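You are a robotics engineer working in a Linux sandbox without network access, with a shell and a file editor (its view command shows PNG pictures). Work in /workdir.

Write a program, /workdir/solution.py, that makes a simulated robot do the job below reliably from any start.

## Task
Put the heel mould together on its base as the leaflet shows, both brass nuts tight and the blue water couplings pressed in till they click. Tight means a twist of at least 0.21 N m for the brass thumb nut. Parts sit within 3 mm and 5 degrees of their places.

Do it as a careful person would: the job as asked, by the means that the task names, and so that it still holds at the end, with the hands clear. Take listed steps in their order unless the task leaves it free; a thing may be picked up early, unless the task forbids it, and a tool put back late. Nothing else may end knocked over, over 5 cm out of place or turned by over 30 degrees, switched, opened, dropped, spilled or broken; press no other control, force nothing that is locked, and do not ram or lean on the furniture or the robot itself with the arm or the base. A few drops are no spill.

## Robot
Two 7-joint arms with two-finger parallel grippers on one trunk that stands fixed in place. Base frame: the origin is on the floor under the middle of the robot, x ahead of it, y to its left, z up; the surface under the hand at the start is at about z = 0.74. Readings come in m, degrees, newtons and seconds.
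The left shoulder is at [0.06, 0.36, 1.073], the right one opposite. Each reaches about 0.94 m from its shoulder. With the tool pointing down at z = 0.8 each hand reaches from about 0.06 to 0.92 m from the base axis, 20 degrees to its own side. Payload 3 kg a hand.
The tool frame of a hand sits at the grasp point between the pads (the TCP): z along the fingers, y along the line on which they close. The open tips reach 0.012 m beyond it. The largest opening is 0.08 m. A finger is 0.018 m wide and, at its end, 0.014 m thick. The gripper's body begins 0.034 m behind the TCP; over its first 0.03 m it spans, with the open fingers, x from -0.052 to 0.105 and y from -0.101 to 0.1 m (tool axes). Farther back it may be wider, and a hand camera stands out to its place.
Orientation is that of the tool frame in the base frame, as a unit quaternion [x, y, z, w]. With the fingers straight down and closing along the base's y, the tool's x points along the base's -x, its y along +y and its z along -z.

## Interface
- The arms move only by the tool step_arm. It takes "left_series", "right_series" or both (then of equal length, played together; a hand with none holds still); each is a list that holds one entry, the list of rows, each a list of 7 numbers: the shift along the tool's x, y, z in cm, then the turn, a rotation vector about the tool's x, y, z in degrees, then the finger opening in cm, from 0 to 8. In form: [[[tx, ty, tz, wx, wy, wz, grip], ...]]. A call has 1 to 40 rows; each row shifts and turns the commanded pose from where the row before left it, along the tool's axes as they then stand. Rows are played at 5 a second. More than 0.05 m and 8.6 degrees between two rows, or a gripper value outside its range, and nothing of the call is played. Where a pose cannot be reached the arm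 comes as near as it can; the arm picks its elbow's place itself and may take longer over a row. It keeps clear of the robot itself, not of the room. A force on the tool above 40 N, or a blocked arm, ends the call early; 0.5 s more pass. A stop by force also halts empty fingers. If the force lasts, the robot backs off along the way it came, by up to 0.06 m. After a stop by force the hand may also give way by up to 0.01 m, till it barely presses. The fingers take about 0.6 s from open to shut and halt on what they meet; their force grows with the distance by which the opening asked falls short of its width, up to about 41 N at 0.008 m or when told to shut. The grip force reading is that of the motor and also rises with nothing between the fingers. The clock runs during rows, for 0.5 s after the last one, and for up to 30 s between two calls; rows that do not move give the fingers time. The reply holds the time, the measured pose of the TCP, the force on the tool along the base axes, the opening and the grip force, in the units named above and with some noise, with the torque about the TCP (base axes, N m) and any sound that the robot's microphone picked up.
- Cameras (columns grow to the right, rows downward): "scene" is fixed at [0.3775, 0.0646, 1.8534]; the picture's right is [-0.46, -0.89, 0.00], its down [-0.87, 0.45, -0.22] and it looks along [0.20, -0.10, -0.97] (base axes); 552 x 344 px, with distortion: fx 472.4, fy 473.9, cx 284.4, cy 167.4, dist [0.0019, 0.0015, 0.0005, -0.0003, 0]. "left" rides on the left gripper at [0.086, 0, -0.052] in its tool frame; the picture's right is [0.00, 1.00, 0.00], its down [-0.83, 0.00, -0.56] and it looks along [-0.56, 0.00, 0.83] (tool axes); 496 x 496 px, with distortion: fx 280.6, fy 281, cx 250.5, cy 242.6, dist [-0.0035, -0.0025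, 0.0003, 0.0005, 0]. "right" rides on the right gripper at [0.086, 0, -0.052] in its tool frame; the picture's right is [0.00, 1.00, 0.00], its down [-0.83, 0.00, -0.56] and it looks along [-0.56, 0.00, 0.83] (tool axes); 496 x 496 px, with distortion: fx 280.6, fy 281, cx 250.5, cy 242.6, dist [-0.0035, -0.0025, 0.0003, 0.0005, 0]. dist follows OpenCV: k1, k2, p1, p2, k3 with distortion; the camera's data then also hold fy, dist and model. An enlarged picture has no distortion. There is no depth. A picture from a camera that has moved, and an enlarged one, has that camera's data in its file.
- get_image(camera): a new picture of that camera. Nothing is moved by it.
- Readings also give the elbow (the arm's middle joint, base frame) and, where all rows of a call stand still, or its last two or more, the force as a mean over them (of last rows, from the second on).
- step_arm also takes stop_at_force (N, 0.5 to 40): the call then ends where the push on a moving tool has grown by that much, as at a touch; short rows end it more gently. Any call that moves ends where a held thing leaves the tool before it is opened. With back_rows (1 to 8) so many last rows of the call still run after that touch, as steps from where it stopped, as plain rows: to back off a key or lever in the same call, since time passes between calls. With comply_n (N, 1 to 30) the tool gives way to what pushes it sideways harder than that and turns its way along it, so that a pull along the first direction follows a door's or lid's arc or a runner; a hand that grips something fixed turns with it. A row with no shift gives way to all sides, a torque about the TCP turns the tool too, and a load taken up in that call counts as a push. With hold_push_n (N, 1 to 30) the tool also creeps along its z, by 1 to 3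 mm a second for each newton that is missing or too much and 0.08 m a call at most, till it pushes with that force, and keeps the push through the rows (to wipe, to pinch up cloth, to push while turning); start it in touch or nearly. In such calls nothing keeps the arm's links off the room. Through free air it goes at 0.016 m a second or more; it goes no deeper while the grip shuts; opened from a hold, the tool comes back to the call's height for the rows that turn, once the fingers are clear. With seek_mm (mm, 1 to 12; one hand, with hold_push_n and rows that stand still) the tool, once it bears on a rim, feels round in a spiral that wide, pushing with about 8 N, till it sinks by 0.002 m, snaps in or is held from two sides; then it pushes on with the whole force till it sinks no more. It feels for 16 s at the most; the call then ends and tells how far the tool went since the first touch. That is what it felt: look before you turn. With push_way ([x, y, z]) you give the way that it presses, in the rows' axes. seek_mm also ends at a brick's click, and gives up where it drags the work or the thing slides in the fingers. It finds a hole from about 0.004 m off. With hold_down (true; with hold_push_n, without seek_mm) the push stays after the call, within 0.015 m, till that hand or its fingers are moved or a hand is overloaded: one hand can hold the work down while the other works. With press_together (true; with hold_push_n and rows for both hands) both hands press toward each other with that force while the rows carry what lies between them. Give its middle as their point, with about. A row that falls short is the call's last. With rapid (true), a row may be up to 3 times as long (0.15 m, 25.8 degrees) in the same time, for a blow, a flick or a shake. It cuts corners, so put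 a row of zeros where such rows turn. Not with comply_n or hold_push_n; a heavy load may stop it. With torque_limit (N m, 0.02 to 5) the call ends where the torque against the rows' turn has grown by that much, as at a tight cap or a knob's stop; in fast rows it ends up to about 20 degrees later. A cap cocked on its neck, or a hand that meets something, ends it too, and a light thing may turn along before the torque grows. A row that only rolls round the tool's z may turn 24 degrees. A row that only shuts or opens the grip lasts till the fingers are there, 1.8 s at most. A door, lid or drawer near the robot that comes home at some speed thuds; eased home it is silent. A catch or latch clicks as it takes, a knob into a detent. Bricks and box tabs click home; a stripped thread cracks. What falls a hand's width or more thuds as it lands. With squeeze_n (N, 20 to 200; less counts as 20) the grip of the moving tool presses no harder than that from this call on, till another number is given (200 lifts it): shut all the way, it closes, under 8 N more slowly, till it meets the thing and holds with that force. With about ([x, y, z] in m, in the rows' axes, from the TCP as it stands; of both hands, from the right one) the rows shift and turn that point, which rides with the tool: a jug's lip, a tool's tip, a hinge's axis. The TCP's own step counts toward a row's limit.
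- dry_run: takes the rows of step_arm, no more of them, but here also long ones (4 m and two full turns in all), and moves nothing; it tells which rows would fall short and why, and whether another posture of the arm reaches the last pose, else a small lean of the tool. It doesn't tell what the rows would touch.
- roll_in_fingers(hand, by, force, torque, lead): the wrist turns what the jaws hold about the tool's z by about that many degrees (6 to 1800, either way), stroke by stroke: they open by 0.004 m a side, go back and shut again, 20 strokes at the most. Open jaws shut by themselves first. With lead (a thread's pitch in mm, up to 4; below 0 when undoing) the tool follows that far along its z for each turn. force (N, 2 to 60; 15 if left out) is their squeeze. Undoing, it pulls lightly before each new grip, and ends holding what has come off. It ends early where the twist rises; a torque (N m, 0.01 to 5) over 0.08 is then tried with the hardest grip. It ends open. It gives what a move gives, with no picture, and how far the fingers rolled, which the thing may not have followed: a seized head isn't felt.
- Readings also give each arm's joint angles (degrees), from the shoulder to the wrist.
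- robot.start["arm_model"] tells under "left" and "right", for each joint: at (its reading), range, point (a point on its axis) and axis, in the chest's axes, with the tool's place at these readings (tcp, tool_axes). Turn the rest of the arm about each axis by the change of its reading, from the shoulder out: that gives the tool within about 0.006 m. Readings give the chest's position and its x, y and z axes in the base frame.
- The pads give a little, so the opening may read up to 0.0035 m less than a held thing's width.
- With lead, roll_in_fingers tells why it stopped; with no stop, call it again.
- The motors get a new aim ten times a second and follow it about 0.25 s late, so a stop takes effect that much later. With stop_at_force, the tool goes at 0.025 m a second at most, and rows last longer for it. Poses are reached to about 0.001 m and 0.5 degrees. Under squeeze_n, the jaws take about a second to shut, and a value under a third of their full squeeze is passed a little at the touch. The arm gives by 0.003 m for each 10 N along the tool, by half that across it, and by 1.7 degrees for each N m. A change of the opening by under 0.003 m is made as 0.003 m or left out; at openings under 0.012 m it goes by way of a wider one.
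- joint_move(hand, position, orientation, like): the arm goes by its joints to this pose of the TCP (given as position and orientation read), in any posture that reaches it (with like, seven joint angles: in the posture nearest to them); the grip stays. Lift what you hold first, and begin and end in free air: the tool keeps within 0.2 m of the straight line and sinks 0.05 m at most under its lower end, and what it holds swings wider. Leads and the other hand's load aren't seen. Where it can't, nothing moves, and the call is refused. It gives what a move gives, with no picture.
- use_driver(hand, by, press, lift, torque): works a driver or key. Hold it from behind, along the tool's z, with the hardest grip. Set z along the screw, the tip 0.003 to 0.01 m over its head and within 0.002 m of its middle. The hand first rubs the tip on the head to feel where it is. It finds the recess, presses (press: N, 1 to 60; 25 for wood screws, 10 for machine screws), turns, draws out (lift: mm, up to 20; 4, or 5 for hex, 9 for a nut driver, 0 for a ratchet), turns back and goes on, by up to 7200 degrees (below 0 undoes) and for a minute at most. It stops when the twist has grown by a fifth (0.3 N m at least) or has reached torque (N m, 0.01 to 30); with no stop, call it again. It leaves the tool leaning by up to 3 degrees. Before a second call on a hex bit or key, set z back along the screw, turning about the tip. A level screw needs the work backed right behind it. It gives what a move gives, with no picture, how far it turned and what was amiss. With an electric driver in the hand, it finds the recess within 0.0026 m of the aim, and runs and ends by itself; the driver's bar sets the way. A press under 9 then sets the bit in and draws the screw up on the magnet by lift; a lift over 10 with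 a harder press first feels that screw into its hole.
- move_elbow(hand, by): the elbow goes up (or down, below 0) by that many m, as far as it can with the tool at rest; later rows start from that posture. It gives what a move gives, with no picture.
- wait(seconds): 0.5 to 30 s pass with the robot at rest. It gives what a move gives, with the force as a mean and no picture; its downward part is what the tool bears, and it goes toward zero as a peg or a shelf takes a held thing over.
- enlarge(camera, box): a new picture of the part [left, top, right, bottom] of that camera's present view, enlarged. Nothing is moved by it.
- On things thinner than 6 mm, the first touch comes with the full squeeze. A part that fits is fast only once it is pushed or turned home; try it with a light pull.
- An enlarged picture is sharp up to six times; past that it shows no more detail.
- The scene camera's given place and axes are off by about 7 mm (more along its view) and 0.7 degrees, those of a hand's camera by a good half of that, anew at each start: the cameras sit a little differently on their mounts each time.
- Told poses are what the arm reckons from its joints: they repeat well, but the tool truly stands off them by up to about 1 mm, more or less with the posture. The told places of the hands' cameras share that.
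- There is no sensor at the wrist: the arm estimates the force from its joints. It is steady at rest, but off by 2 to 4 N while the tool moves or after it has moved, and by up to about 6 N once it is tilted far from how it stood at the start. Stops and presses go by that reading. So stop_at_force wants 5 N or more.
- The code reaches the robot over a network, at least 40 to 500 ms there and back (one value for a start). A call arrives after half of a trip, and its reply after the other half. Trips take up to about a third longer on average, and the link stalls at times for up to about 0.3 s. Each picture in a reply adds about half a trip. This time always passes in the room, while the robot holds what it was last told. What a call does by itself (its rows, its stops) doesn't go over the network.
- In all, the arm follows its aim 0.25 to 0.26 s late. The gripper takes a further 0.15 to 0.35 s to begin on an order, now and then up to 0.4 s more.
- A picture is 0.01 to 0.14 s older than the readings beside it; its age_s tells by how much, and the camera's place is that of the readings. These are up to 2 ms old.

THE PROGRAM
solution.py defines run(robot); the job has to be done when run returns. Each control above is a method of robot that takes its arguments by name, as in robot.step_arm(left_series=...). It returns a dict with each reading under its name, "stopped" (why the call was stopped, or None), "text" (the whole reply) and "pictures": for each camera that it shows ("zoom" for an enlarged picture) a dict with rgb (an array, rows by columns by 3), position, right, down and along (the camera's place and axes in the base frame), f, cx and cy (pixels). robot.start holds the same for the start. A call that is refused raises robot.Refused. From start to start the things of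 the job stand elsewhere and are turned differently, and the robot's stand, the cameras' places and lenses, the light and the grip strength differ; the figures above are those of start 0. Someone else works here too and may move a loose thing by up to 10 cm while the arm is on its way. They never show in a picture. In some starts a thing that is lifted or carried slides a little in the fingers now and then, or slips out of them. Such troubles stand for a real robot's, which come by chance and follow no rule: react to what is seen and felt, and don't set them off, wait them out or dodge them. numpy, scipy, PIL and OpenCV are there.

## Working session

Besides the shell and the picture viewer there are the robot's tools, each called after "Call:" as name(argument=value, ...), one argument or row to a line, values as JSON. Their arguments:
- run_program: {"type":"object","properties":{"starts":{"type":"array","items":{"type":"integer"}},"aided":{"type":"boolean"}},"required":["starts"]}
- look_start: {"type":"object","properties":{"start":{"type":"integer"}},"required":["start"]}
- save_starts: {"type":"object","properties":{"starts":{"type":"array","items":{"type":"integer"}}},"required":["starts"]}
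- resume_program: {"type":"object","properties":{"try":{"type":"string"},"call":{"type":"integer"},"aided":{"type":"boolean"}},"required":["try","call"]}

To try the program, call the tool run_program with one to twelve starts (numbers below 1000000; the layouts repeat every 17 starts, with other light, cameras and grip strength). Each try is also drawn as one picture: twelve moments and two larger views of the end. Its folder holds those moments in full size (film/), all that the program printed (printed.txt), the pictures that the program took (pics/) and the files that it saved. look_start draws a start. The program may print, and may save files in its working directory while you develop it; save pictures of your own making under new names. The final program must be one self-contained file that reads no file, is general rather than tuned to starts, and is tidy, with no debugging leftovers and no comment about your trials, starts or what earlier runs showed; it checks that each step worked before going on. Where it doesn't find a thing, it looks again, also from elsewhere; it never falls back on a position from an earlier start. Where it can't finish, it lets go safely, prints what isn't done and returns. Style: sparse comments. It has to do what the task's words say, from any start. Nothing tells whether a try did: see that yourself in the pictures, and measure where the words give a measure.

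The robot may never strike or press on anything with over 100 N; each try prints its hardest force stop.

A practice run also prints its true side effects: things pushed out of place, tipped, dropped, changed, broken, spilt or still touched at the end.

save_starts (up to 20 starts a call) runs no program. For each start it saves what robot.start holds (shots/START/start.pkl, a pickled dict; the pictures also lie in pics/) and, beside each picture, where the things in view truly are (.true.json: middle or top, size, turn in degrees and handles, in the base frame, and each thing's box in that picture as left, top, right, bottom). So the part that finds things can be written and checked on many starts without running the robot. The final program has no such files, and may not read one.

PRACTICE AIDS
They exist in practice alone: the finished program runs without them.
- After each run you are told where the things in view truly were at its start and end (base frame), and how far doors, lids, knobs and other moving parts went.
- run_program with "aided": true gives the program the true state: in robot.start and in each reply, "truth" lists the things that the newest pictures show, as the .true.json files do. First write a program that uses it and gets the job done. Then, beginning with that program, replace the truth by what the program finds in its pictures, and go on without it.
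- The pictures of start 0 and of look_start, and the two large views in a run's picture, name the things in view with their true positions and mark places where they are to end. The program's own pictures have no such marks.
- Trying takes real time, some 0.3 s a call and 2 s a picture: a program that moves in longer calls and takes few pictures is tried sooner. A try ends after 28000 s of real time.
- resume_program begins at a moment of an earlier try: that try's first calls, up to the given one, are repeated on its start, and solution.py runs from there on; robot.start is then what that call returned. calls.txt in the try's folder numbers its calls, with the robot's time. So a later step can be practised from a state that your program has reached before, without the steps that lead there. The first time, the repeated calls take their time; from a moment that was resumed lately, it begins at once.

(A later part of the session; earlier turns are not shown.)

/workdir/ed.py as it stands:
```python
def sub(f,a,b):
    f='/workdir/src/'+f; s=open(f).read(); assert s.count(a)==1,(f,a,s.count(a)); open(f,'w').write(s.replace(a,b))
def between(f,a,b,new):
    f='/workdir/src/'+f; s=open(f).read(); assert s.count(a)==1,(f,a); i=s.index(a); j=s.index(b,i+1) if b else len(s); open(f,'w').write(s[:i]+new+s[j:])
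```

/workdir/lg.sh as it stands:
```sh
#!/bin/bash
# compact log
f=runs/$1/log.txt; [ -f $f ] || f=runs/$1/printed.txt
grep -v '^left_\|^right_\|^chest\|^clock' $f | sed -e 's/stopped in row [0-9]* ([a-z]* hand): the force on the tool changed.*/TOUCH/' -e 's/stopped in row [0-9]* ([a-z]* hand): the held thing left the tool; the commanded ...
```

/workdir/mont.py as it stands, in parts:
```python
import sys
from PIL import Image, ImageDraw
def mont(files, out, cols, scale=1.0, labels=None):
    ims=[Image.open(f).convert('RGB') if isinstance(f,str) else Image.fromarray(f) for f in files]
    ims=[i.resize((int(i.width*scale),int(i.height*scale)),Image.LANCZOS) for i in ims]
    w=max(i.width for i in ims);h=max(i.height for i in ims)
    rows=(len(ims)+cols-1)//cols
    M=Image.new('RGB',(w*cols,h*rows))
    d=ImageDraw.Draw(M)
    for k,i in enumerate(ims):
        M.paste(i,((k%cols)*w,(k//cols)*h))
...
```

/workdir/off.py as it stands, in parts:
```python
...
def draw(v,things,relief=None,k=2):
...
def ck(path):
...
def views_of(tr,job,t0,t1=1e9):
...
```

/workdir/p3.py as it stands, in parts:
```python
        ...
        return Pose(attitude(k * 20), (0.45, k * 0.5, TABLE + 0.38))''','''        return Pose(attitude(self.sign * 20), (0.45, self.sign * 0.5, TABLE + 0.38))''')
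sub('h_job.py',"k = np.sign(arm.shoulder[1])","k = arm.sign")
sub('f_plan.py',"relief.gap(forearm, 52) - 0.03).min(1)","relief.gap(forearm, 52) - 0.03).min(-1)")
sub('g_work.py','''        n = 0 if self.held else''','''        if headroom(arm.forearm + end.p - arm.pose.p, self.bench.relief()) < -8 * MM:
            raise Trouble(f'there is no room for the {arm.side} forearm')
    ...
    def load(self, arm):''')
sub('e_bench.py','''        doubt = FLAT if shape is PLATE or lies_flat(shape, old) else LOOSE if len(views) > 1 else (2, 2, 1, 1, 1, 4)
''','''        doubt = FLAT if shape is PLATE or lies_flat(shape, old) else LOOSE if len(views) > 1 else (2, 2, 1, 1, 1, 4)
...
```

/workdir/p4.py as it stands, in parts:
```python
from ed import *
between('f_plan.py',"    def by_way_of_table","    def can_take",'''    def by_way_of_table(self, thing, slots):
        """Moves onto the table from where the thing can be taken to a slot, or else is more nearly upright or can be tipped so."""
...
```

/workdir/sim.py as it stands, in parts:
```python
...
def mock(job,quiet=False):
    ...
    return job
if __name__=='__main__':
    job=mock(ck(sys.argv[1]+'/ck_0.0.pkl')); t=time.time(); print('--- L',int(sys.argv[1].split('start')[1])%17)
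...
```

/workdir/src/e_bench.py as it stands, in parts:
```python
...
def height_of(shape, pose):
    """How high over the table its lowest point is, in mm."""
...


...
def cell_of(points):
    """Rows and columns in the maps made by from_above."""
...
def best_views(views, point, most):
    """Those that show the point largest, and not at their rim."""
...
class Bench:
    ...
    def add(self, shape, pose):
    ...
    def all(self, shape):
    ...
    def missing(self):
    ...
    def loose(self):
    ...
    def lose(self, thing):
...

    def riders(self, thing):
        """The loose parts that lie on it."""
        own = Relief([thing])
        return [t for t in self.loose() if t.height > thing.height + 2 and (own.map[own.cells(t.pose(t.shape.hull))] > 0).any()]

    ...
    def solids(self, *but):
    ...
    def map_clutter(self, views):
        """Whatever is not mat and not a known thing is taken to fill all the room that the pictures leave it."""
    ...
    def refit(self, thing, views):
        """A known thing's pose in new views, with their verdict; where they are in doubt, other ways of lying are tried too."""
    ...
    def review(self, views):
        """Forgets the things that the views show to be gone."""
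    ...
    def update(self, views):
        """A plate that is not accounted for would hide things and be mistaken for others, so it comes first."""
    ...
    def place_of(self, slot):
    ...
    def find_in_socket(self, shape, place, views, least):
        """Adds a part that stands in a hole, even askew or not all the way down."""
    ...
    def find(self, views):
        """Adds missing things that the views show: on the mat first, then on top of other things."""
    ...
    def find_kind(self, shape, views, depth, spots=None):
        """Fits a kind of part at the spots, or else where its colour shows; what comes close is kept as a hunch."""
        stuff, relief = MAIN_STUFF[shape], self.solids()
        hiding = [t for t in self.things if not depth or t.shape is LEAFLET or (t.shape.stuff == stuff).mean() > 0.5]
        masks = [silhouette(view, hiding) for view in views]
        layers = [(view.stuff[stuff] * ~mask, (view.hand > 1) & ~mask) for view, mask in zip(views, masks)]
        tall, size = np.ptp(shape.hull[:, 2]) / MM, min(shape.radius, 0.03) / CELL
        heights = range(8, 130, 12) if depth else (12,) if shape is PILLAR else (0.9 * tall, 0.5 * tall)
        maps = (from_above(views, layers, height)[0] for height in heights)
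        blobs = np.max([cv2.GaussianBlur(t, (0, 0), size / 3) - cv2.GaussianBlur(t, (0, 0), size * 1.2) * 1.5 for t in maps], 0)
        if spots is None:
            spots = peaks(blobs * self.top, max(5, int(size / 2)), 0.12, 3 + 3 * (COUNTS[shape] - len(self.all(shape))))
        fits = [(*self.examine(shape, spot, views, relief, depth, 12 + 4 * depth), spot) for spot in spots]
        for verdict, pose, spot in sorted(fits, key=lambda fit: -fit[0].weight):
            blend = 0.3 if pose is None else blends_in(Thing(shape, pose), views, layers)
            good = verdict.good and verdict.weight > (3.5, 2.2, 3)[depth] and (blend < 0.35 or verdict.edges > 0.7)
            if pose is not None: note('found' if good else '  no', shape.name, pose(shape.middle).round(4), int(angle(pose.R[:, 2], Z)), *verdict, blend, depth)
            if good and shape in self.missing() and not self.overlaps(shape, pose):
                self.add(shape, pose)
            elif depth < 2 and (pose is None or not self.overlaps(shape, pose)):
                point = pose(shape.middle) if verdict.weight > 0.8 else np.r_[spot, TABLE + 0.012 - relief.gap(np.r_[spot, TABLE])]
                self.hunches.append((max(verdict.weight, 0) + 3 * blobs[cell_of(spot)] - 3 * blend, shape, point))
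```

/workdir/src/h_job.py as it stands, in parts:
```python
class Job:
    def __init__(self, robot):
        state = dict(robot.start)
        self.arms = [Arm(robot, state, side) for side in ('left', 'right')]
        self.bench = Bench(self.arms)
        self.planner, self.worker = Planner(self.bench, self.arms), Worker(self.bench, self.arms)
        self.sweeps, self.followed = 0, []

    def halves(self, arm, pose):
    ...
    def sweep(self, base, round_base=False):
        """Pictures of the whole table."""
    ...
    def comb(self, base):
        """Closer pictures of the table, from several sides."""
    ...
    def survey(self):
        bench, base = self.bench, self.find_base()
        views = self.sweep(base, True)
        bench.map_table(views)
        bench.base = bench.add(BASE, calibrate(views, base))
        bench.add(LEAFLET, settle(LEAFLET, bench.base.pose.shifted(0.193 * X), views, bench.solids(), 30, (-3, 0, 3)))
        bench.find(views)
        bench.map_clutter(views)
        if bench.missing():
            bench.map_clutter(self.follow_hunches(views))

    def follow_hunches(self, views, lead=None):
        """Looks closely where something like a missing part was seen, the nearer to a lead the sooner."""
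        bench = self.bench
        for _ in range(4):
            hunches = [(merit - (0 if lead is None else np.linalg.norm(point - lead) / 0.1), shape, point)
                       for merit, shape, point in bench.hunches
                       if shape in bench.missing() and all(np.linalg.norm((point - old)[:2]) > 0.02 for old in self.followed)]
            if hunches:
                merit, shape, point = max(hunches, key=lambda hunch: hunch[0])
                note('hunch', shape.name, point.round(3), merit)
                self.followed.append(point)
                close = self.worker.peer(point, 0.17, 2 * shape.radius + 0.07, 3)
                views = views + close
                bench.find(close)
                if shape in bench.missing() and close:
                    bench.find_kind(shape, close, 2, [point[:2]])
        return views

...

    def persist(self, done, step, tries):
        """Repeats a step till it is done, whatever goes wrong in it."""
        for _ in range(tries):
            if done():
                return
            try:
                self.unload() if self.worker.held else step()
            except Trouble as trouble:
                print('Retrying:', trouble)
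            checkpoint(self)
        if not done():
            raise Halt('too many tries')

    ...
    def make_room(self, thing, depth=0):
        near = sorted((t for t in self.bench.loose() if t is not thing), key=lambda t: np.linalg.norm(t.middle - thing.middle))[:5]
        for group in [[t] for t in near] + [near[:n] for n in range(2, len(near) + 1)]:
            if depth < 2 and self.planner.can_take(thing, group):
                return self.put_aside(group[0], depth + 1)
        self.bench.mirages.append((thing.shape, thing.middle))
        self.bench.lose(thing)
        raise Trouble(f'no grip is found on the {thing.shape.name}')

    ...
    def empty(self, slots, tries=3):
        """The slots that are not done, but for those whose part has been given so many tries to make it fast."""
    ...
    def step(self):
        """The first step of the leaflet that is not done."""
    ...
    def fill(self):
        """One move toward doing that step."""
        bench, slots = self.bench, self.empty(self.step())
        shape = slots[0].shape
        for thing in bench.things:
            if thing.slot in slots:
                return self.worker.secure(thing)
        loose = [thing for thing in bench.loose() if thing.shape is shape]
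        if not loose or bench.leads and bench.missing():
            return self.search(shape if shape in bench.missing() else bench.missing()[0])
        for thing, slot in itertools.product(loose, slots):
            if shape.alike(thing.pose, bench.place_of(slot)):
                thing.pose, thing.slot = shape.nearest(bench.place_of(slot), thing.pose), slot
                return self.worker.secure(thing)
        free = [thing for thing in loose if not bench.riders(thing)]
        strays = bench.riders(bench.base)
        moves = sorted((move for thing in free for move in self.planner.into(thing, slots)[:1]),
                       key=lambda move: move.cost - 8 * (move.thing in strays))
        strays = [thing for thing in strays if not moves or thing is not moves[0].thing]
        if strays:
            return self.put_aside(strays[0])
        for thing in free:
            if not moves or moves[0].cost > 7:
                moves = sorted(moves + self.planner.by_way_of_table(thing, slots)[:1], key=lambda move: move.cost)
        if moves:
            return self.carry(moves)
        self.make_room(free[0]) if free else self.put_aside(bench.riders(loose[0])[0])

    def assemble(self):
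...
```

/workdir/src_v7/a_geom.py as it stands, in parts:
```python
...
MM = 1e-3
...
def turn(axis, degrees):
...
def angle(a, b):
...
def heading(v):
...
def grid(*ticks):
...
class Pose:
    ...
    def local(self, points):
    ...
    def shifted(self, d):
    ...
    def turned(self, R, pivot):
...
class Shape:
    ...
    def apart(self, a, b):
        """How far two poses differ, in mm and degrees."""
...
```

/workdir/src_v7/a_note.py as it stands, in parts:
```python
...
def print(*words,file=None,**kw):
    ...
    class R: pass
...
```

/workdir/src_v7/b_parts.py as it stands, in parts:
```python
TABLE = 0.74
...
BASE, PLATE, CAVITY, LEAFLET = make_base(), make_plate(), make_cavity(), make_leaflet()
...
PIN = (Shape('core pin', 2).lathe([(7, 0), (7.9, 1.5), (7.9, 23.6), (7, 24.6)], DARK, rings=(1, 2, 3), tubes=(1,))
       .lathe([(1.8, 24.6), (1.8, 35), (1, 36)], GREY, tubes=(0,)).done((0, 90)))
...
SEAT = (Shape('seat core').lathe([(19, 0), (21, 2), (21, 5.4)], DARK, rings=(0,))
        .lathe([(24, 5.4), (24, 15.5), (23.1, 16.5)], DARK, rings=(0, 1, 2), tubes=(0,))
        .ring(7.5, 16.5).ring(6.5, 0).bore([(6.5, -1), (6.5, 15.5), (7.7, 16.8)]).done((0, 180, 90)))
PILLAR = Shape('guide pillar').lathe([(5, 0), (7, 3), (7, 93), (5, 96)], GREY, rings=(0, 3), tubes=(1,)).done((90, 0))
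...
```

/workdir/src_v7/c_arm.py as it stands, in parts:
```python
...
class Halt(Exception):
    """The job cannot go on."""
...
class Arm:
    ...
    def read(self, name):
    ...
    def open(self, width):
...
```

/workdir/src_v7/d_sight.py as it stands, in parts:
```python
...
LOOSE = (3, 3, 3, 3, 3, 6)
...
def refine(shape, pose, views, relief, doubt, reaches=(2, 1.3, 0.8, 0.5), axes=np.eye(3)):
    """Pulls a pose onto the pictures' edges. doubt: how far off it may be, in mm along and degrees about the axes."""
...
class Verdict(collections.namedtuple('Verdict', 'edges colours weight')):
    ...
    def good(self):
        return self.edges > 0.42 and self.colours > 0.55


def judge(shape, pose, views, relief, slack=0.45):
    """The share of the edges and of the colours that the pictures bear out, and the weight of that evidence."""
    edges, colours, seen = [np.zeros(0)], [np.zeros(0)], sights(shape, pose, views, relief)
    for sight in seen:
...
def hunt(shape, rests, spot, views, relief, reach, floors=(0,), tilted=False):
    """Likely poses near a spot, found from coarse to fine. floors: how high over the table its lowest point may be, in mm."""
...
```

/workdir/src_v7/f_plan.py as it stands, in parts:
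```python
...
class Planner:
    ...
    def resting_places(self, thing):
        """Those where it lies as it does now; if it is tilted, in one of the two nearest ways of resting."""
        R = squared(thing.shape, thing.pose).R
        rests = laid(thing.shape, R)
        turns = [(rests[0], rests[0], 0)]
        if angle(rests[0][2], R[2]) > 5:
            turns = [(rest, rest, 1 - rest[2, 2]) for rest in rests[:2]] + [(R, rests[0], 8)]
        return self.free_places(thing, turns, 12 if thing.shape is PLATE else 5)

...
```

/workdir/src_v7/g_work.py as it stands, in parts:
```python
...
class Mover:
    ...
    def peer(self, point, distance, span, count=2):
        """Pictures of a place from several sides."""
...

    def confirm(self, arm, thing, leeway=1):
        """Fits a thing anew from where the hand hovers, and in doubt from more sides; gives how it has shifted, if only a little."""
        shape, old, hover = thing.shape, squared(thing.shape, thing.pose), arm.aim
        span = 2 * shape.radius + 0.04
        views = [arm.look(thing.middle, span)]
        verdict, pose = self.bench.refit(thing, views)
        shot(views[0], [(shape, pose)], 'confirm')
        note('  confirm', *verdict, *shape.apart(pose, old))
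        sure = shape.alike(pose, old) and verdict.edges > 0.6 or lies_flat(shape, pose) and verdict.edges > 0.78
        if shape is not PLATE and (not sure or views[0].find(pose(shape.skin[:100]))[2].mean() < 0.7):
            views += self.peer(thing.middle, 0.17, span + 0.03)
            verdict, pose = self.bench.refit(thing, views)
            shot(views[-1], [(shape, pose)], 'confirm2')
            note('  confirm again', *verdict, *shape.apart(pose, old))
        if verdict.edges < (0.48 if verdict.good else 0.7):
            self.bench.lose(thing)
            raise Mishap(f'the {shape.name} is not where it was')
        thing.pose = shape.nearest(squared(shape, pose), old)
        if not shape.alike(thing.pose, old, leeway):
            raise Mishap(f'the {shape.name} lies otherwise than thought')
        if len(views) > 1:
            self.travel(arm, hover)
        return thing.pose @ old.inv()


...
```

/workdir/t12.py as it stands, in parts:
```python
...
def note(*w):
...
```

```bash
cd /workdir; cat > t13.py <<'EOF'
exec(open('off.py').read())
tr='034_start95'; job=ck(f'{tr}/ck_1134.7.pkl'); views=views_of(tr,job,1134.7,1243.3); print(len(views))
P=np.array([0.564,-0.137,0.759])
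ims=[draw(v,[],k=1) for v in best_views(views,P,8)]
cv2.imwrite('v/a.png',np.vstack([np.hstack(ims[:3]),np.hstack(ims[3:6])])[...,::-1])
print([views.index(v) for v in best_views(views,P,8)])
EOF
python3 t13.py; W=150 ./lg.sh 034_start95 | awk '/clock 1109.1/{p=1} p' | grep ' no guide\|found\|CK' | head -40 | cut -c1-90; sed -n 1,58p src/b_parts.py | grep -n 'def make_plate' -A14
```

```text
7
CK ck_1134.7.pkl real 1139
 no guide pillar [0.6746 -0.0924 0.7772] 92 0.45 0.61 0.34 0.19 1
 no guide pillar [0.6705 0.1334 0.7471] 89 0.39 0.88 1.07 0.49 1
 no guide pillar [0.6607 0.1219 0.7471] 90 0.09 0.19 -2.74 0.62 1
 no guide pillar [0.5656 -0.1366 0.7598] 106 0.69 0.86 4.37 0.37 2
 no guide pillar [0.57 -0.137 0.7604] 101 0.51 0.88 2.27 0.37 2
 no guide pillar [0.5999 -0.1355 0.771 ] 67 0.54 0.78 2.12 0.44 2
 no guide pillar [0.5999 -0.1355 0.771 ] 67 0.53 0.78 2.1 0.44 2
found guide pillar [0.5646 -0.024 0.7471] 90 0.69 0.78 2.94 0.04 1
CK ck_1243.3.pkl real 1680
Retrying: no grip is found on the guide pillar
CK ck_1243.3.pkl real 1684
 no guide pillar [0.4326 0.1859 0.7471] 89 0.54 0.97 4.43 0.55 0
 no guide pillar [0.5148 0.1828 0.7649] 90 0.39 0.71 0.42 0.48 1
 no guide pillar [0.4282 0.1584 0.747 ] 90 0.5 0.1 -2.08 0.45 1
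 no guide pillar [0.5285 0.2514 0.7471] 90 0.44 0.99 4.18 0.45 0
found guide pillar [0.5651 -0.0235 0.7471] 90 0.68 0.76 2.47 0.04 1
 no guide pillar [0.5512 0.0355 0.788 ] 0 0.13 0.92 -1.42 0.13 1
CK ck_1302.1.pkl real 1745
Retrying: no grip is found on the guide pillar
CK ck_1302.1.pkl real 1749
found guide pillar [0.5743 0.2596 0.7471] 90 0.61 0.96 5.51 0.31 0
 no guide pillar [0.4527 0.1965 0.7471] 89 0.54 0.99 5.23 0.54 0
 no guide pillar [0.4393 0.1895 0.7471] 90 0.55 0.98 4.92 0.55 0
CK ck_1349.2.pkl real 1783
CK ck_1367.8.pkl real 1797
 no guide pillar [0.387 0.1899 0.7471] 89 0.41 0.99 3.66 0.5 0
 no guide pillar [0.384 0.1441 0.7471] 90 0.41 0.87 2.63 0.48 0
 no guide pillar [0.5779 0.2377 0.7465] 90 0.41 0.86 2.6 0.44 0
 no guide pillar [0.5718 0.2346 0.7467] 89 0.33 0.89 1.67 0.46 0
 no guide pillar [0.5012 0.1983 0.7468] 90 0.24 0.89 0.37 0.54 0
 no guide pillar [0.4253 0.1653 0.7471] 90 0.41 0.99 3.68 0.58 1
 no guide pillar [0.4039 0.1543 0.7471] 89 0.41 0.99 3.67 0.5 1
 no guide pillar [0.3859 0.1893 0.7471] 90 0.41 0.99 3.66 0.49 1
found cover plate
 no guide pillar [0.8776 -0.6547 0.7471] 90 0.53 0.93 4.59 0.55 0
 no guide pillar [0.6993 -0.5657 0.7471] 89 0.37 0.93 2.57 0.48 0
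 no guide pillar [0.5406 -0.5036 0.788 ] 0 0.25 0.92 0.06 0.44 1
 no guide pillar [0.8032 -0.5668 0.788 ] 0 0.23 0.92 -0.02 0.21 1
 no guide pillar [0.3984 0.1266 0.788 ] 0 0.1 0.79 -2.85 0.11 1
24:def make_plate():
25-    s = Shape('cover plate', 4).box((-26, -143, 0), (26, 143, 12)).frame(26, 143, 12).frame(26, 143, 0)
26-    s.pieces = [corners((-26, y, 0), (26, y + 26, 12)) * MM for y in range(-143, 143, 26)]
27-    for k in (-1, 1):
28-        for y, r in ((HOLE_Y, 5.75), (BUSH_Y, 7.3), (STUD_Y, 4.7)):
29-            s.ring(r, 12, (0, k * y)).bore([(r, -1), (r, 13)], (0, k * y))
30-        s.lathe([(8.8, 12), (8.8, 16)], BLUE, (0, k * PORT_Y), (0, 1)).ring(4.8, 16, (0, k * PORT_Y))
31-        s.bore([(4.05, -1), (4.05, 15), (4.9, 16.3)], (0, k * PORT_Y))
32-    return s.done(period=180)
33-
34-
35-def make_cavity():
36-    """The open face is toward +x."""
37-    s = Shape('cavity block').box((-14.5, -27, 0), (14.5, 27, 52)).posts(14.5, 27, 0, 52)
38-    s.bore([(8.5, -1), (8.5, 10), (5, 11), (6, 20), (21.5, 46), (21.5, 53)], (14.5, 0))Traceback (most recent call last):
  File "/workdir/t13.py", line 5, in <module>
    cv2.imwrite('v/a.png',np.vstack([np.hstack(ims[:3]),np.hstack(ims[3:6])])[...,::-1])
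                          ~~~~~~~~~^^^^^^^^^^^^^^^^^^^^^^^^^^^^^^^^^^^^^^^^^^
    return _nx.concatenate(arrs, 0, dtype=dtype, casting=casting)
           ~~~~~~~~~~~~~~~^^^^^^^^^^^^^^^^^^^^^^^^^^^^^^^^^^^^^^^
ValueError: all the input array dimensions except for the concatenation axis must match exactly, but along dimension 1, the array at index 0 has size 1488 and the array at index 1 has size 992
```

View /workdir/v/a.png

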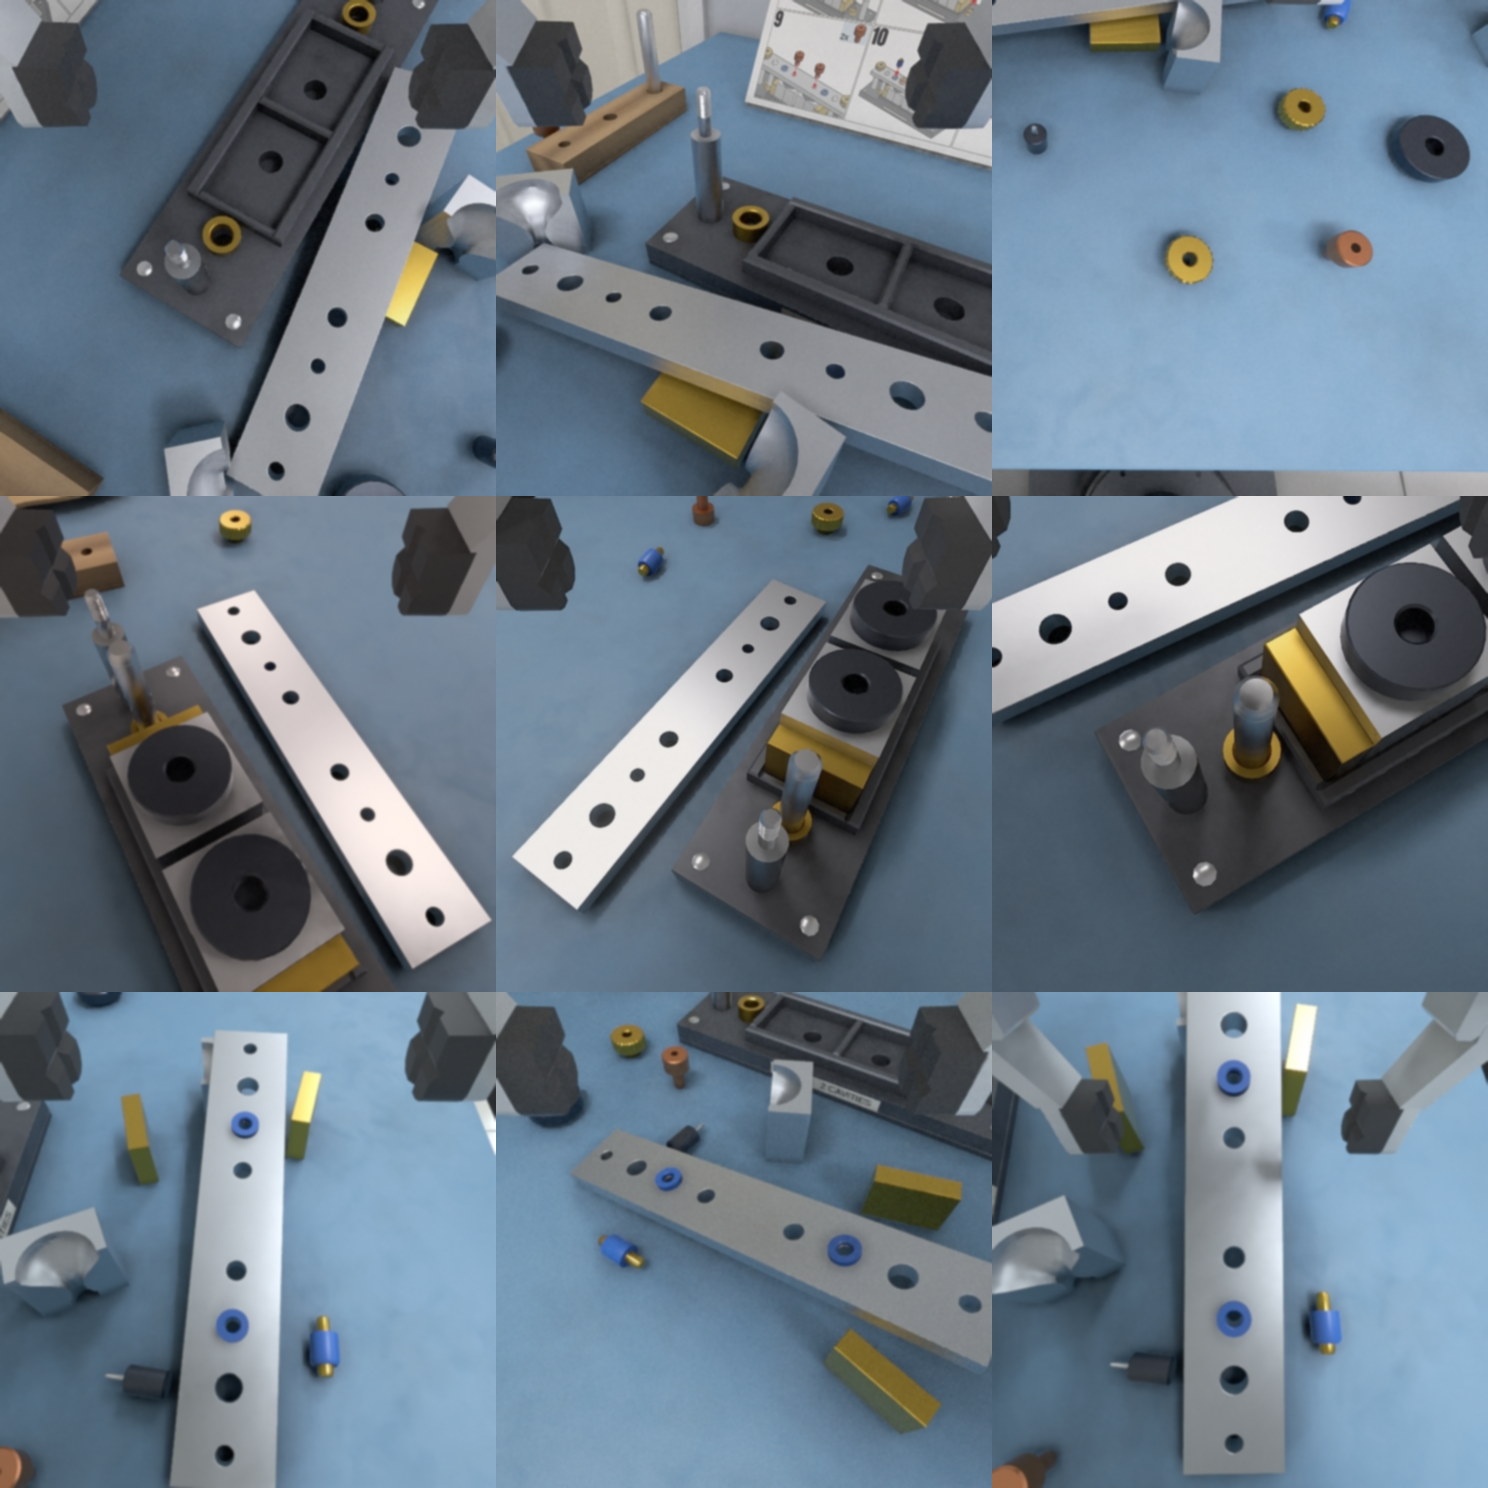

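```bash
cd /workdir; cat > t13.py <<'EOF'
exec(open('off.py').read())
tr='034_start95'; job=ck(f'{tr}/ck_1134.7.pkl'); views=views_of(tr,job,1134.7,1243.3); print(len(views))
j2=ck(f'{tr}/ck_1243.3.pkl')
ims=[cv2.resize(draw(v,[],k=1),(400,400)) for v in views]+[np.zeros((400,400,3),np.uint8)]
cv2.imwrite('v/b.png',np.vstack([np.hstack(ims[:4]),np.hstack(ims[4:8])])[...,::-1])
EOF
python3 t13.py
```

```text
7
```

View /workdir/v/b.png

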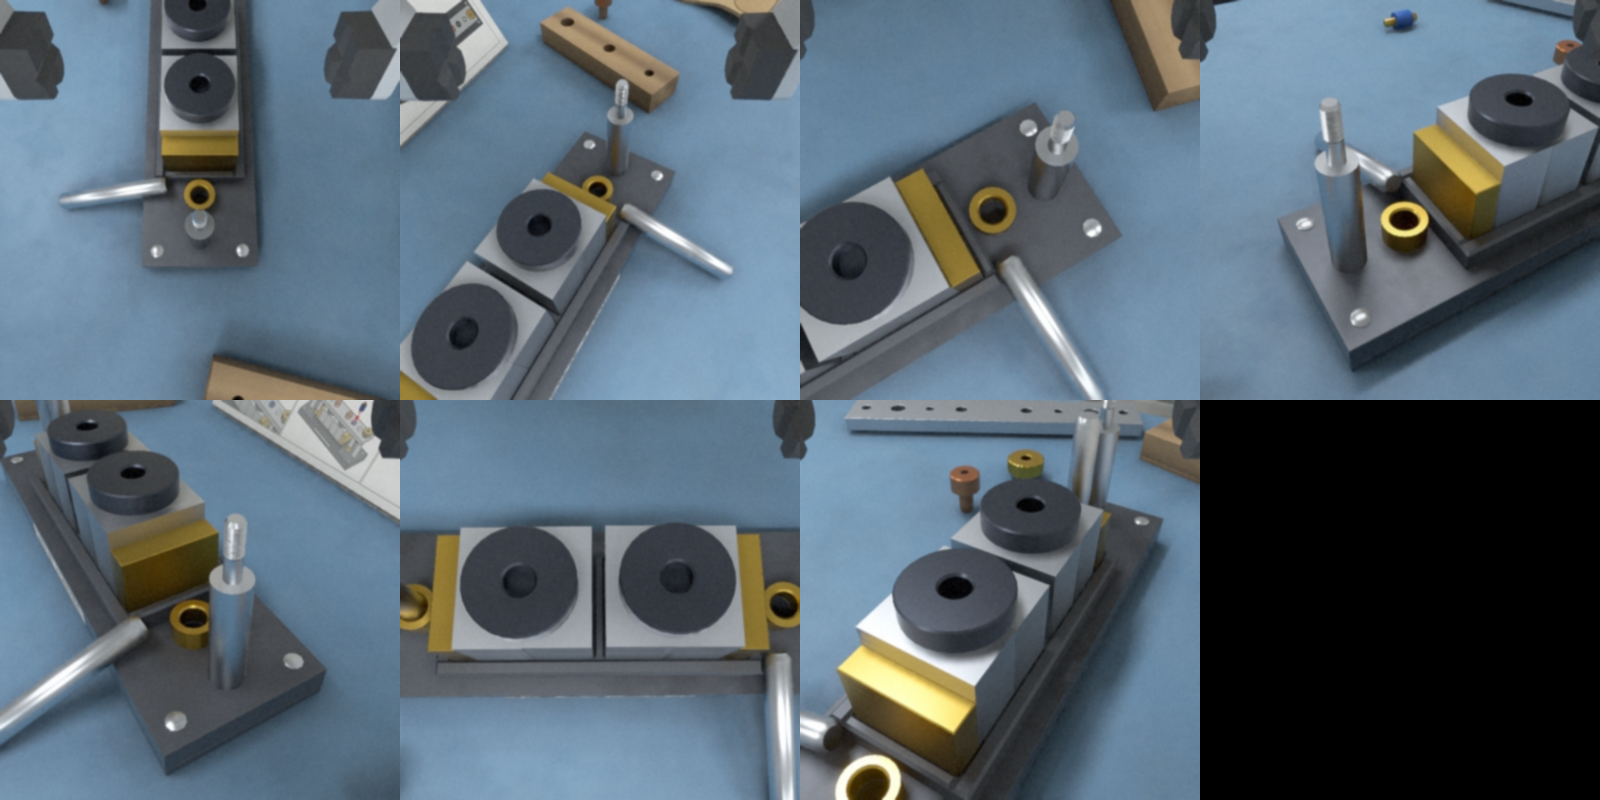

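```bash
cd /workdir; cat > /tmp/e.py <<'EOF'
from ed import *
sub('f_plan.py', "for rest in rests[:2]] + [(R, rests[0], 8)]", "for rest in rests[:1 if thing.shape is PLATE else 2]] + [(R, rests[0], 8)]")
sub('d_sight.py', """        return self.edges > 0.42 and self.colours > 0.55
""", """        return self.edges > 0.42 and self.colours > 0.55

    @property
    def firm(self):
        return self.edges > (0.48 if self.good else 0.7)
""")
sub('g_work.py', "        if verdict.edges < (0.48 if verdict.good else 0.7):", "        if not verdict.firm:")
sub('g_work.py', """    def confirm(self, arm, thing, leeway=1):""", """    def verify(self, thing):
        \"\"\"Looks closely at a thing that has just been found, and forgets it unless that bears it out.\"\"\"
        verdict, pose = self.bench.refit(thing, self.peer(thing.middle, 0.17, 2 * thing.shape.radius + 0.07, 3))
        note('  verify', thing.shape.name, pose(thing.shape.middle).round(3), *verdict, *thing.shape.apart(pose, thing.pose))
        if verdict.firm:
            thing.pose = pose
        else:
            self.bench.dismiss(thing)

    def confirm(self, arm, thing, leeway=1):""")
sub('e_bench.py', """    def riders(self, thing):""", """    def dismiss(self, thing):
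        \"\"\"Forgets a thing as a false find.\"\"\"
        self.things.remove(thing)
        self.mirages.append((thing.shape, thing.middle))

    def riders(self, thing):""")
sub('e_bench.py', "(blend < 0.35 or verdict.edges > 0.7)", "(blend < 0.35 or verdict.edges > 0.7 - depth / 20)")
sub('h_job.py', "        self.sweeps, self.followed = 0, []\n", "")
between('h_job.py', "        if bench.missing():\n            bench.map_clutter(self.follow", "    def persist(self", '''        for _ in self.hunch_looks(base.p, 4, []):
            bench.map_clutter(views)

    def hunch_looks(self, lead, most, followed):
        """Close looks where something like a missing part was seen, the nearer to the lead the sooner."""
        bench = self.bench
        for _ in range(most):
            hunches = [(merit - np.linalg.norm(point - lead) / 0.1, shape, point) for merit, shape, point in bench.hunches
                       if shape in bench.missing() and all(np.linalg.norm((point - old)[:2]) > 0.02 for old in followed)]
            if hunches:
                _, shape, point = max(hunches, key=lambda hunch: hunch[0])
                note('hunch', shape.name, point.round(3), _)
                followed.append(point)
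                views = self.worker.peer(point, 0.17, 2 * shape.radius + 0.07, 3)
                yield bench.find(views)
                if shape in bench.missing() and views:
                    yield bench.find_kind(shape, views, 2, [point[:2]])

    def base_looks(self, shape, lead):
        """Close looks at the mould, where a part may have fallen into its slot or hardly shows by its colour."""
        bench, base = self.bench, self.bench.base.pose
        for y in sorted((-0.1, 0, 0.1), key=lambda y: np.linalg.norm(base((0, y, 0)) - lead)):
            views = self.worker.peer(base((0, y, 0.05)), 0.22, 0.19, 3)
            bench.review(views)
            for slot in self.empty(self.step()):
                if slot.shape in bench.missing() and abs(slot.local.p[1] - y) < 0.06:
                    yield bench.find_in_socket(slot.shape, bench.place_of(slot), views, 0.55)
            yield bench.find(views)
            if shape in (PIN, SEAT, PILLAR) and views:
                yield bench.find_kind(shape, views, 2, base(grid((-0.036, 0, 0.036), y + np.array((-0.034, 0, 0.034)), [0]))[:, :2])

    def looks(self, shape, lead, rounds):
        """Looks for a part, first where it was last seen, then all over the table; yields after each."""
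        bench, base, followed = self.bench, self.bench.base.pose, []
        near = (np.abs(base.local(lead)[:2]) < (0.1, 0.2)).all()
        for n in range(rounds):
            yield bench.update(self.sweep(base) if n % 2 else self.comb(base) if n else self.worker.peer(lead, 0.27, 0.32))
            if n == (0 if near else 1) and PLATE not in bench.missing():
                yield from self.base_looks(shape, lead)
            yield from self.hunch_looks(lead, 4 if n else 1, followed)

    def search(self, shape, needed=True):
        """A part that is not needed yet is sought less long; it may turn up when other things are moved."""
        bench, known = self.bench, list(self.bench.things)
        lead = np.r_[bench.leads[-1][:2], TABLE + 0.02] if bench.leads else bench.base.pose.p
        bench.hunches, bench.leads = [], []
        for _ in self.looks(shape, lead, 5 if needed else 2):
            for thing in bench.loose():
                if thing not in known and thing.shape is not PLATE:
                    known.append(thing)
                    self.worker.verify(thing)
            if shape not in bench.missing():
                return
        if needed:
            raise Halt(f'the {shape.name} is not to be found')

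''')
sub('h_job.py', """        self.bench.mirages.append((thing.shape, thing.middle))
        self.bench.lose(thing)
""", """        self.bench.dismiss(thing)
        self.bench.leads.append(thing.middle)
""")
sub('h_job.py', """            return self.search(shape if shape in bench.missing() else bench.missing()[0])""",
"""            return self.search(shape if shape in bench.missing() else bench.missing()[0], not loose)""")
EOF
cat ed.py; PYTHONPATH=. python3 /tmp/e.py; sed -n 36,52p src/h_job.py; sed -n 95,104p src/h_job.py
```

```text
def sub(f,a,b):
    f='/workdir/src/'+f; s=open(f).read(); assert s.count(a)==1,(f,a,s.count(a)); open(f,'w').write(s.replace(a,b))
def between(f,a,b,new):
    f='/workdir/src/'+f; s=open(f).read(); assert s.count(a)==1,(f,a); i=s.index(a); j=s.index(b,i+1) if b else len(s); open(f,'w').write(s[:i]+new+s[j:])
                    views += [arm.look(base((0, k * y, 0.03)), 0.2) for y in (0.09, -0.04)]
        return views

    def comb(self, base):
        """Closer pictures of the table, from several sides."""
        return [view for y in (0.33, 0.11, -0.11, -0.33) for x in (0.2, 0.04, -0.12, -0.28)
                for view in self.worker.peer(base((x, y, 0.02)), 0.25, 0.28)]

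    def survey(self):
        bench, base = self.bench, self.find_base()
        views = self.sweep(base, True)
        bench.map_table(views)
        bench.base = bench.add(BASE, calibrate(views, base))
        bench.add(LEAFLET, settle(LEAFLET, bench.base.pose.shifted(0.193 * X), views, bench.solids(), 30, (-3, 0, 3)))
        bench.find(views)
        bench.map_clutter(views)
        for _ in self.hunch_looks(base.p, 4, []):
        bench, known = self.bench, list(self.bench.things)
        lead = np.r_[bench.leads[-1][:2], TABLE + 0.02] if bench.leads else bench.base.pose.p
        bench.hunches, bench.leads = [], []
        for _ in self.looks(shape, lead, 5 if needed else 2):
            for thing in bench.loose():
                if thing not in known and thing.shape is not PLATE:
                    known.append(thing)
                    self.worker.verify(thing)
            if shape not in bench.missing():
                return
```

```bash
cd /workdir; cat > /tmp/e.py <<'EOF'
from ed import *
import re
f='/workdir/src/h_job.py'; s=open(f).read()
s=re.sub(r'^( +)yield (bench\..*)$', r'\1\2\n\1yield', s, flags=re.M); open(f,'w').write(s)
sub('h_job.py', "self.hunch_looks(base.p, 4, []):", "self.hunch_looks(4, []):")
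sub('h_job.py', "def hunch_looks(self, lead, most, followed):", "def hunch_looks(self, most, followed, lead=None):")
sub('h_job.py', "the nearer to the lead the sooner", "the nearer to a lead the sooner")
sub('h_job.py', """[(merit - np.linalg.norm(point - lead) / 0.1, shape, point) for merit, shape, point in bench.hunches
""", """[(merit - (0 if lead is None else np.linalg.norm(point - lead) / 0.1), shape, point)
                       for merit, shape, point in bench.hunches
""")
sub('h_job.py', "self.hunch_looks(lead, 4 if n else 1, followed)", "self.hunch_looks(4 if n else 1, followed, lead)")
EOF
PYTHONPATH=. python3 /tmp/e.py; cat > t13.py <<'EOF'
exec(open('sim.py').read().replace("if __name__=='__main__'","if 0"))
tr='034_start95'; job=ck(f'{tr}/ck_1134.7.pkl'); views=views_of(tr,job,1134.7,1243.3); B=job.bench
B.things.remove(B.all(PLATE)[0]); B.add(PLATE,Pose(turn(Z,117),(0.48,0.21,TABLE)))
t=time.time(); B.update(views[:2]); print(time.time()-t,[(round(h[0],1),h[1].name,h[2].round(3).tolist()) for h in B.hunches])
h=max(B.hunches,key=lambda h:h[0]-np.linalg.norm(h[2]-(0.634,-0.141,0.76))/.1)
B.find_kind(PILLAR,views[1:5],2,[h[2][:2]]); print(time.time()-t)
p=[t for t in B.loose() if t.shape is PILLAR][0]; print(B.refit(p,views[1:5])[0], time.time()-t)
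mock(job); job.assemble(); print(job.log[:4])
EOF
python3 t13.py 2>&1 | grep -v socket | cut -c1-400
```

```text
  no guide pillar [ 0.6746 -0.0924  0.7772] 92 0.45 0.61 0.34 0.19 1
29.076810121536255 [(np.float32(-0.1), 'guide pillar', [0.566, -0.138, 0.752]), (np.float32(-0.4), 'guide pillar', [0.64, -0.452, 0.752]), (np.float64(0.5), 'guide pillar', [0.67, -0.124, 0.784]), (np.float32(0.2), 'guide pillar', [0.62, -0.11, 0.814]), (np.float32(0.1), 'guide pillar', [0.598, -0.018, 0.772]), (np.float32(0.1), 'guide pillar', [0.608, -0.148, 0.772]), (np.float32(0.1), 'guide pil
74.51558446884155
Traceback (most recent call last):
  File "/workdir/t13.py", line 7, in <module>
    p=[t for t in B.loose() if t.shape is PILLAR][0]; print(B.refit(p,views[1:5])[0], time.time()-t)
      ~~~~~~~~~~~~~~~~~~~~~~~~~~~~~~~~~~~~~~~~~~~^^^
IndexError: list index out of range
```

```bash
cd /workdir; cat > /tmp/e.py <<'EOF'
from ed import *
sub('e_bench.py', "3 * blobs[cell_of(spot)] - 3 * blend, shape, point))", "3 * blobs[cell_of(spot)] - 3 * blend - 1.5 * depth, shape, point))")
EOF
PYTHONPATH=. python3 /tmp/e.py; python3 t13.py 2>&1 | grep -v socket | cut -c1-500
```

```text
  no guide pillar [ 0.6746 -0.0924  0.7772] 92 0.45 0.61 0.34 0.19 1
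30.39461874961853 [(np.float32(-0.1), 'guide pillar', [0.566, -0.138, 0.752]), (np.float32(-0.4), 'guide pillar', [0.64, -0.452, 0.752]), (np.float64(-1.0), 'guide pillar', [0.67, -0.124, 0.784]), (np.float32(-1.3), 'guide pillar', [0.62, -0.11, 0.814]), (np.float32(-1.4), 'guide pillar', [0.598, -0.018, 0.772]), (np.float32(-1.4), 'guide pillar', [0.608, -0.148, 0.772]), (np.float32(-1.4), 'guide pillar', [0.66, -0.166, 0.772]), (np.float32(-1.8), 'guide pillar', [0.676, 0.022, 0.772])]
  no guide pillar [ 0.566  -0.1361  0.7574] 74 0.49 0.9 2.24 0.35 2
68.05194664001465
Traceback (most recent call last):
  File "/workdir/t13.py", line 7, in <module>
    p=[t for t in B.loose() if t.shape is PILLAR][0]; print(B.refit(p,views[1:5])[0], time.time()-t)
      ~~~~~~~~~~~~~~~~~~~~~~~~~~~~~~~~~~~~~~~~~~~^^^
IndexError: list index out of range
```

```bash
cd /workdir; cat > t14.py <<'EOF'
exec(open('sim.py').read().replace("if __name__=='__main__'","if 0"))
tr='034_start95'; job=ck(f'{tr}/ck_1134.7.pkl'); views=views_of(tr,job,1134.7,1243.3); B=job.bench
B.things.remove(B.all(PLATE)[0]); B.add(PLATE,Pose(turn(Z,117),(0.48,0.21,TABLE)))
relief=B.solids(); spot=np.array([0.566,-0.138]); V=best_views(views[1:5],np.r_[spot,.76],4)
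t=time.time(); found=hunt(PILLAR,PILLAR.tilts,spot,V[:3],relief,20*1.9,np.arange(0,36,4),True); print(time.time()-t,len(PILLAR.tilts),[int(angle(r[:,2],Z)) for r in PILLAR.tilts])
for pose in found:
    print('hunt',pose(PILLAR.middle).round(4),angle(pose.R[:,2],Z),heading(pose.R[:,2]),height_of(PILLAR,pose))
    for d in (-3,0,3):
        for tl in (-3,0,3):
            p=refine(PILLAR,pose.shifted(d*MM*Z).turned(turn(Y,tl),pose(PILLAR.middle)),V,relief,LOOSE)
            print(d,tl,p(PILLAR.middle).round(4),round(angle(p.R[:,2],Z),1),round(height_of(PILLAR,p),1),np.round(judge(PILLAR,p,V,relief,.6),2))
cv2.imwrite('v/b.png',np.hstack([cv2.resize(draw(v,[(PILLAR,refine(PILLAR,found[0],V,relief,LOOSE))]),(600,600)) for v in V[:3]])[...,::-1])
EOF
python3 t14.py 2>&1 | cut -c1-200
```

```text
11.844197750091553 18 [9, 19, 28, 38, 47, 57, 66, 76, 85, 95, 104, 114, 123, 133, 142, 152, 161, 171]
hunt [ 0.567  -0.137   0.7573] 100.21595752757784 -177.5124270945153 2.389883575018903
-3 -3 [ 0.5662 -0.1373  0.7549] 105.6 -4.0 [0.49 0.82 3.12]
-3 0 [ 0.5665 -0.1373  0.7556] 98.9 1.7 [0.45 0.85 2.81]
-3 3 [ 0.5667 -0.1368  0.7547] 97.1 2.1 [0.46 0.82 2.56]
0 -3 [ 0.5669 -0.1374  0.7581] 103.0 1.0 [0.49 0.88 3.62]
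0 0 [ 0.5669 -0.1373  0.7573] 101.5 1.4 [0.49 0.88 3.65]
0 3 [ 0.5667 -0.1372  0.7568] 100.0 2.0 [0.46 0.88 3.09]
3 -3 [ 0.5673 -0.1371  0.7593] 104.6 1.2 [0.48 0.9  3.6 ]
3 0 [ 0.5678 -0.1371  0.7594] 103.1 2.4 [0.47 0.88 3.3 ]
3 3 [ 0.5671 -0.1371  0.7592] 101.1 3.6 [0.44 0.87 2.89]
hunt [ 0.576  -0.136   0.7621] 71.72973116596991 0.0 1.2824152232948638
-3 -3 [ 0.5763 -0.1359  0.759 ] 70.1 -3.0 [0.46 0.88 3.33]
-3 0 [ 0.5773 -0.1359  0.7592] 72.6 -1.0 [0.48 0.88 3.57]
-3 3 [ 0.5776 -0.1362  0.7598] 74.7 1.1 [0.48 0.9  3.67]
0 -3 [ 0.5766 -0.1357  0.7628] 68.6 -0.2 [0.52 0.87 4.11]
0 0 [ 0.5773 -0.1362  0.7636] 70.4 1.8 [0.53 0.91 4.56]
0 3 [ 0.5772 -0.1362  0.7619] 73.5 2.4 [0.44 0.92 3.32]
3 -3 [ 0.5764 -0.1363  0.7635] 69.9 1.4 [0.51 0.91 4.25]
3 0 [ 0.5774 -0.1362  0.7637] 70.2 1.8 [0.53 0.91 4.58]
3 3 [ 0.577  -0.136   0.7637] 71.7 2.9 [0.47 0.9  3.57]
```

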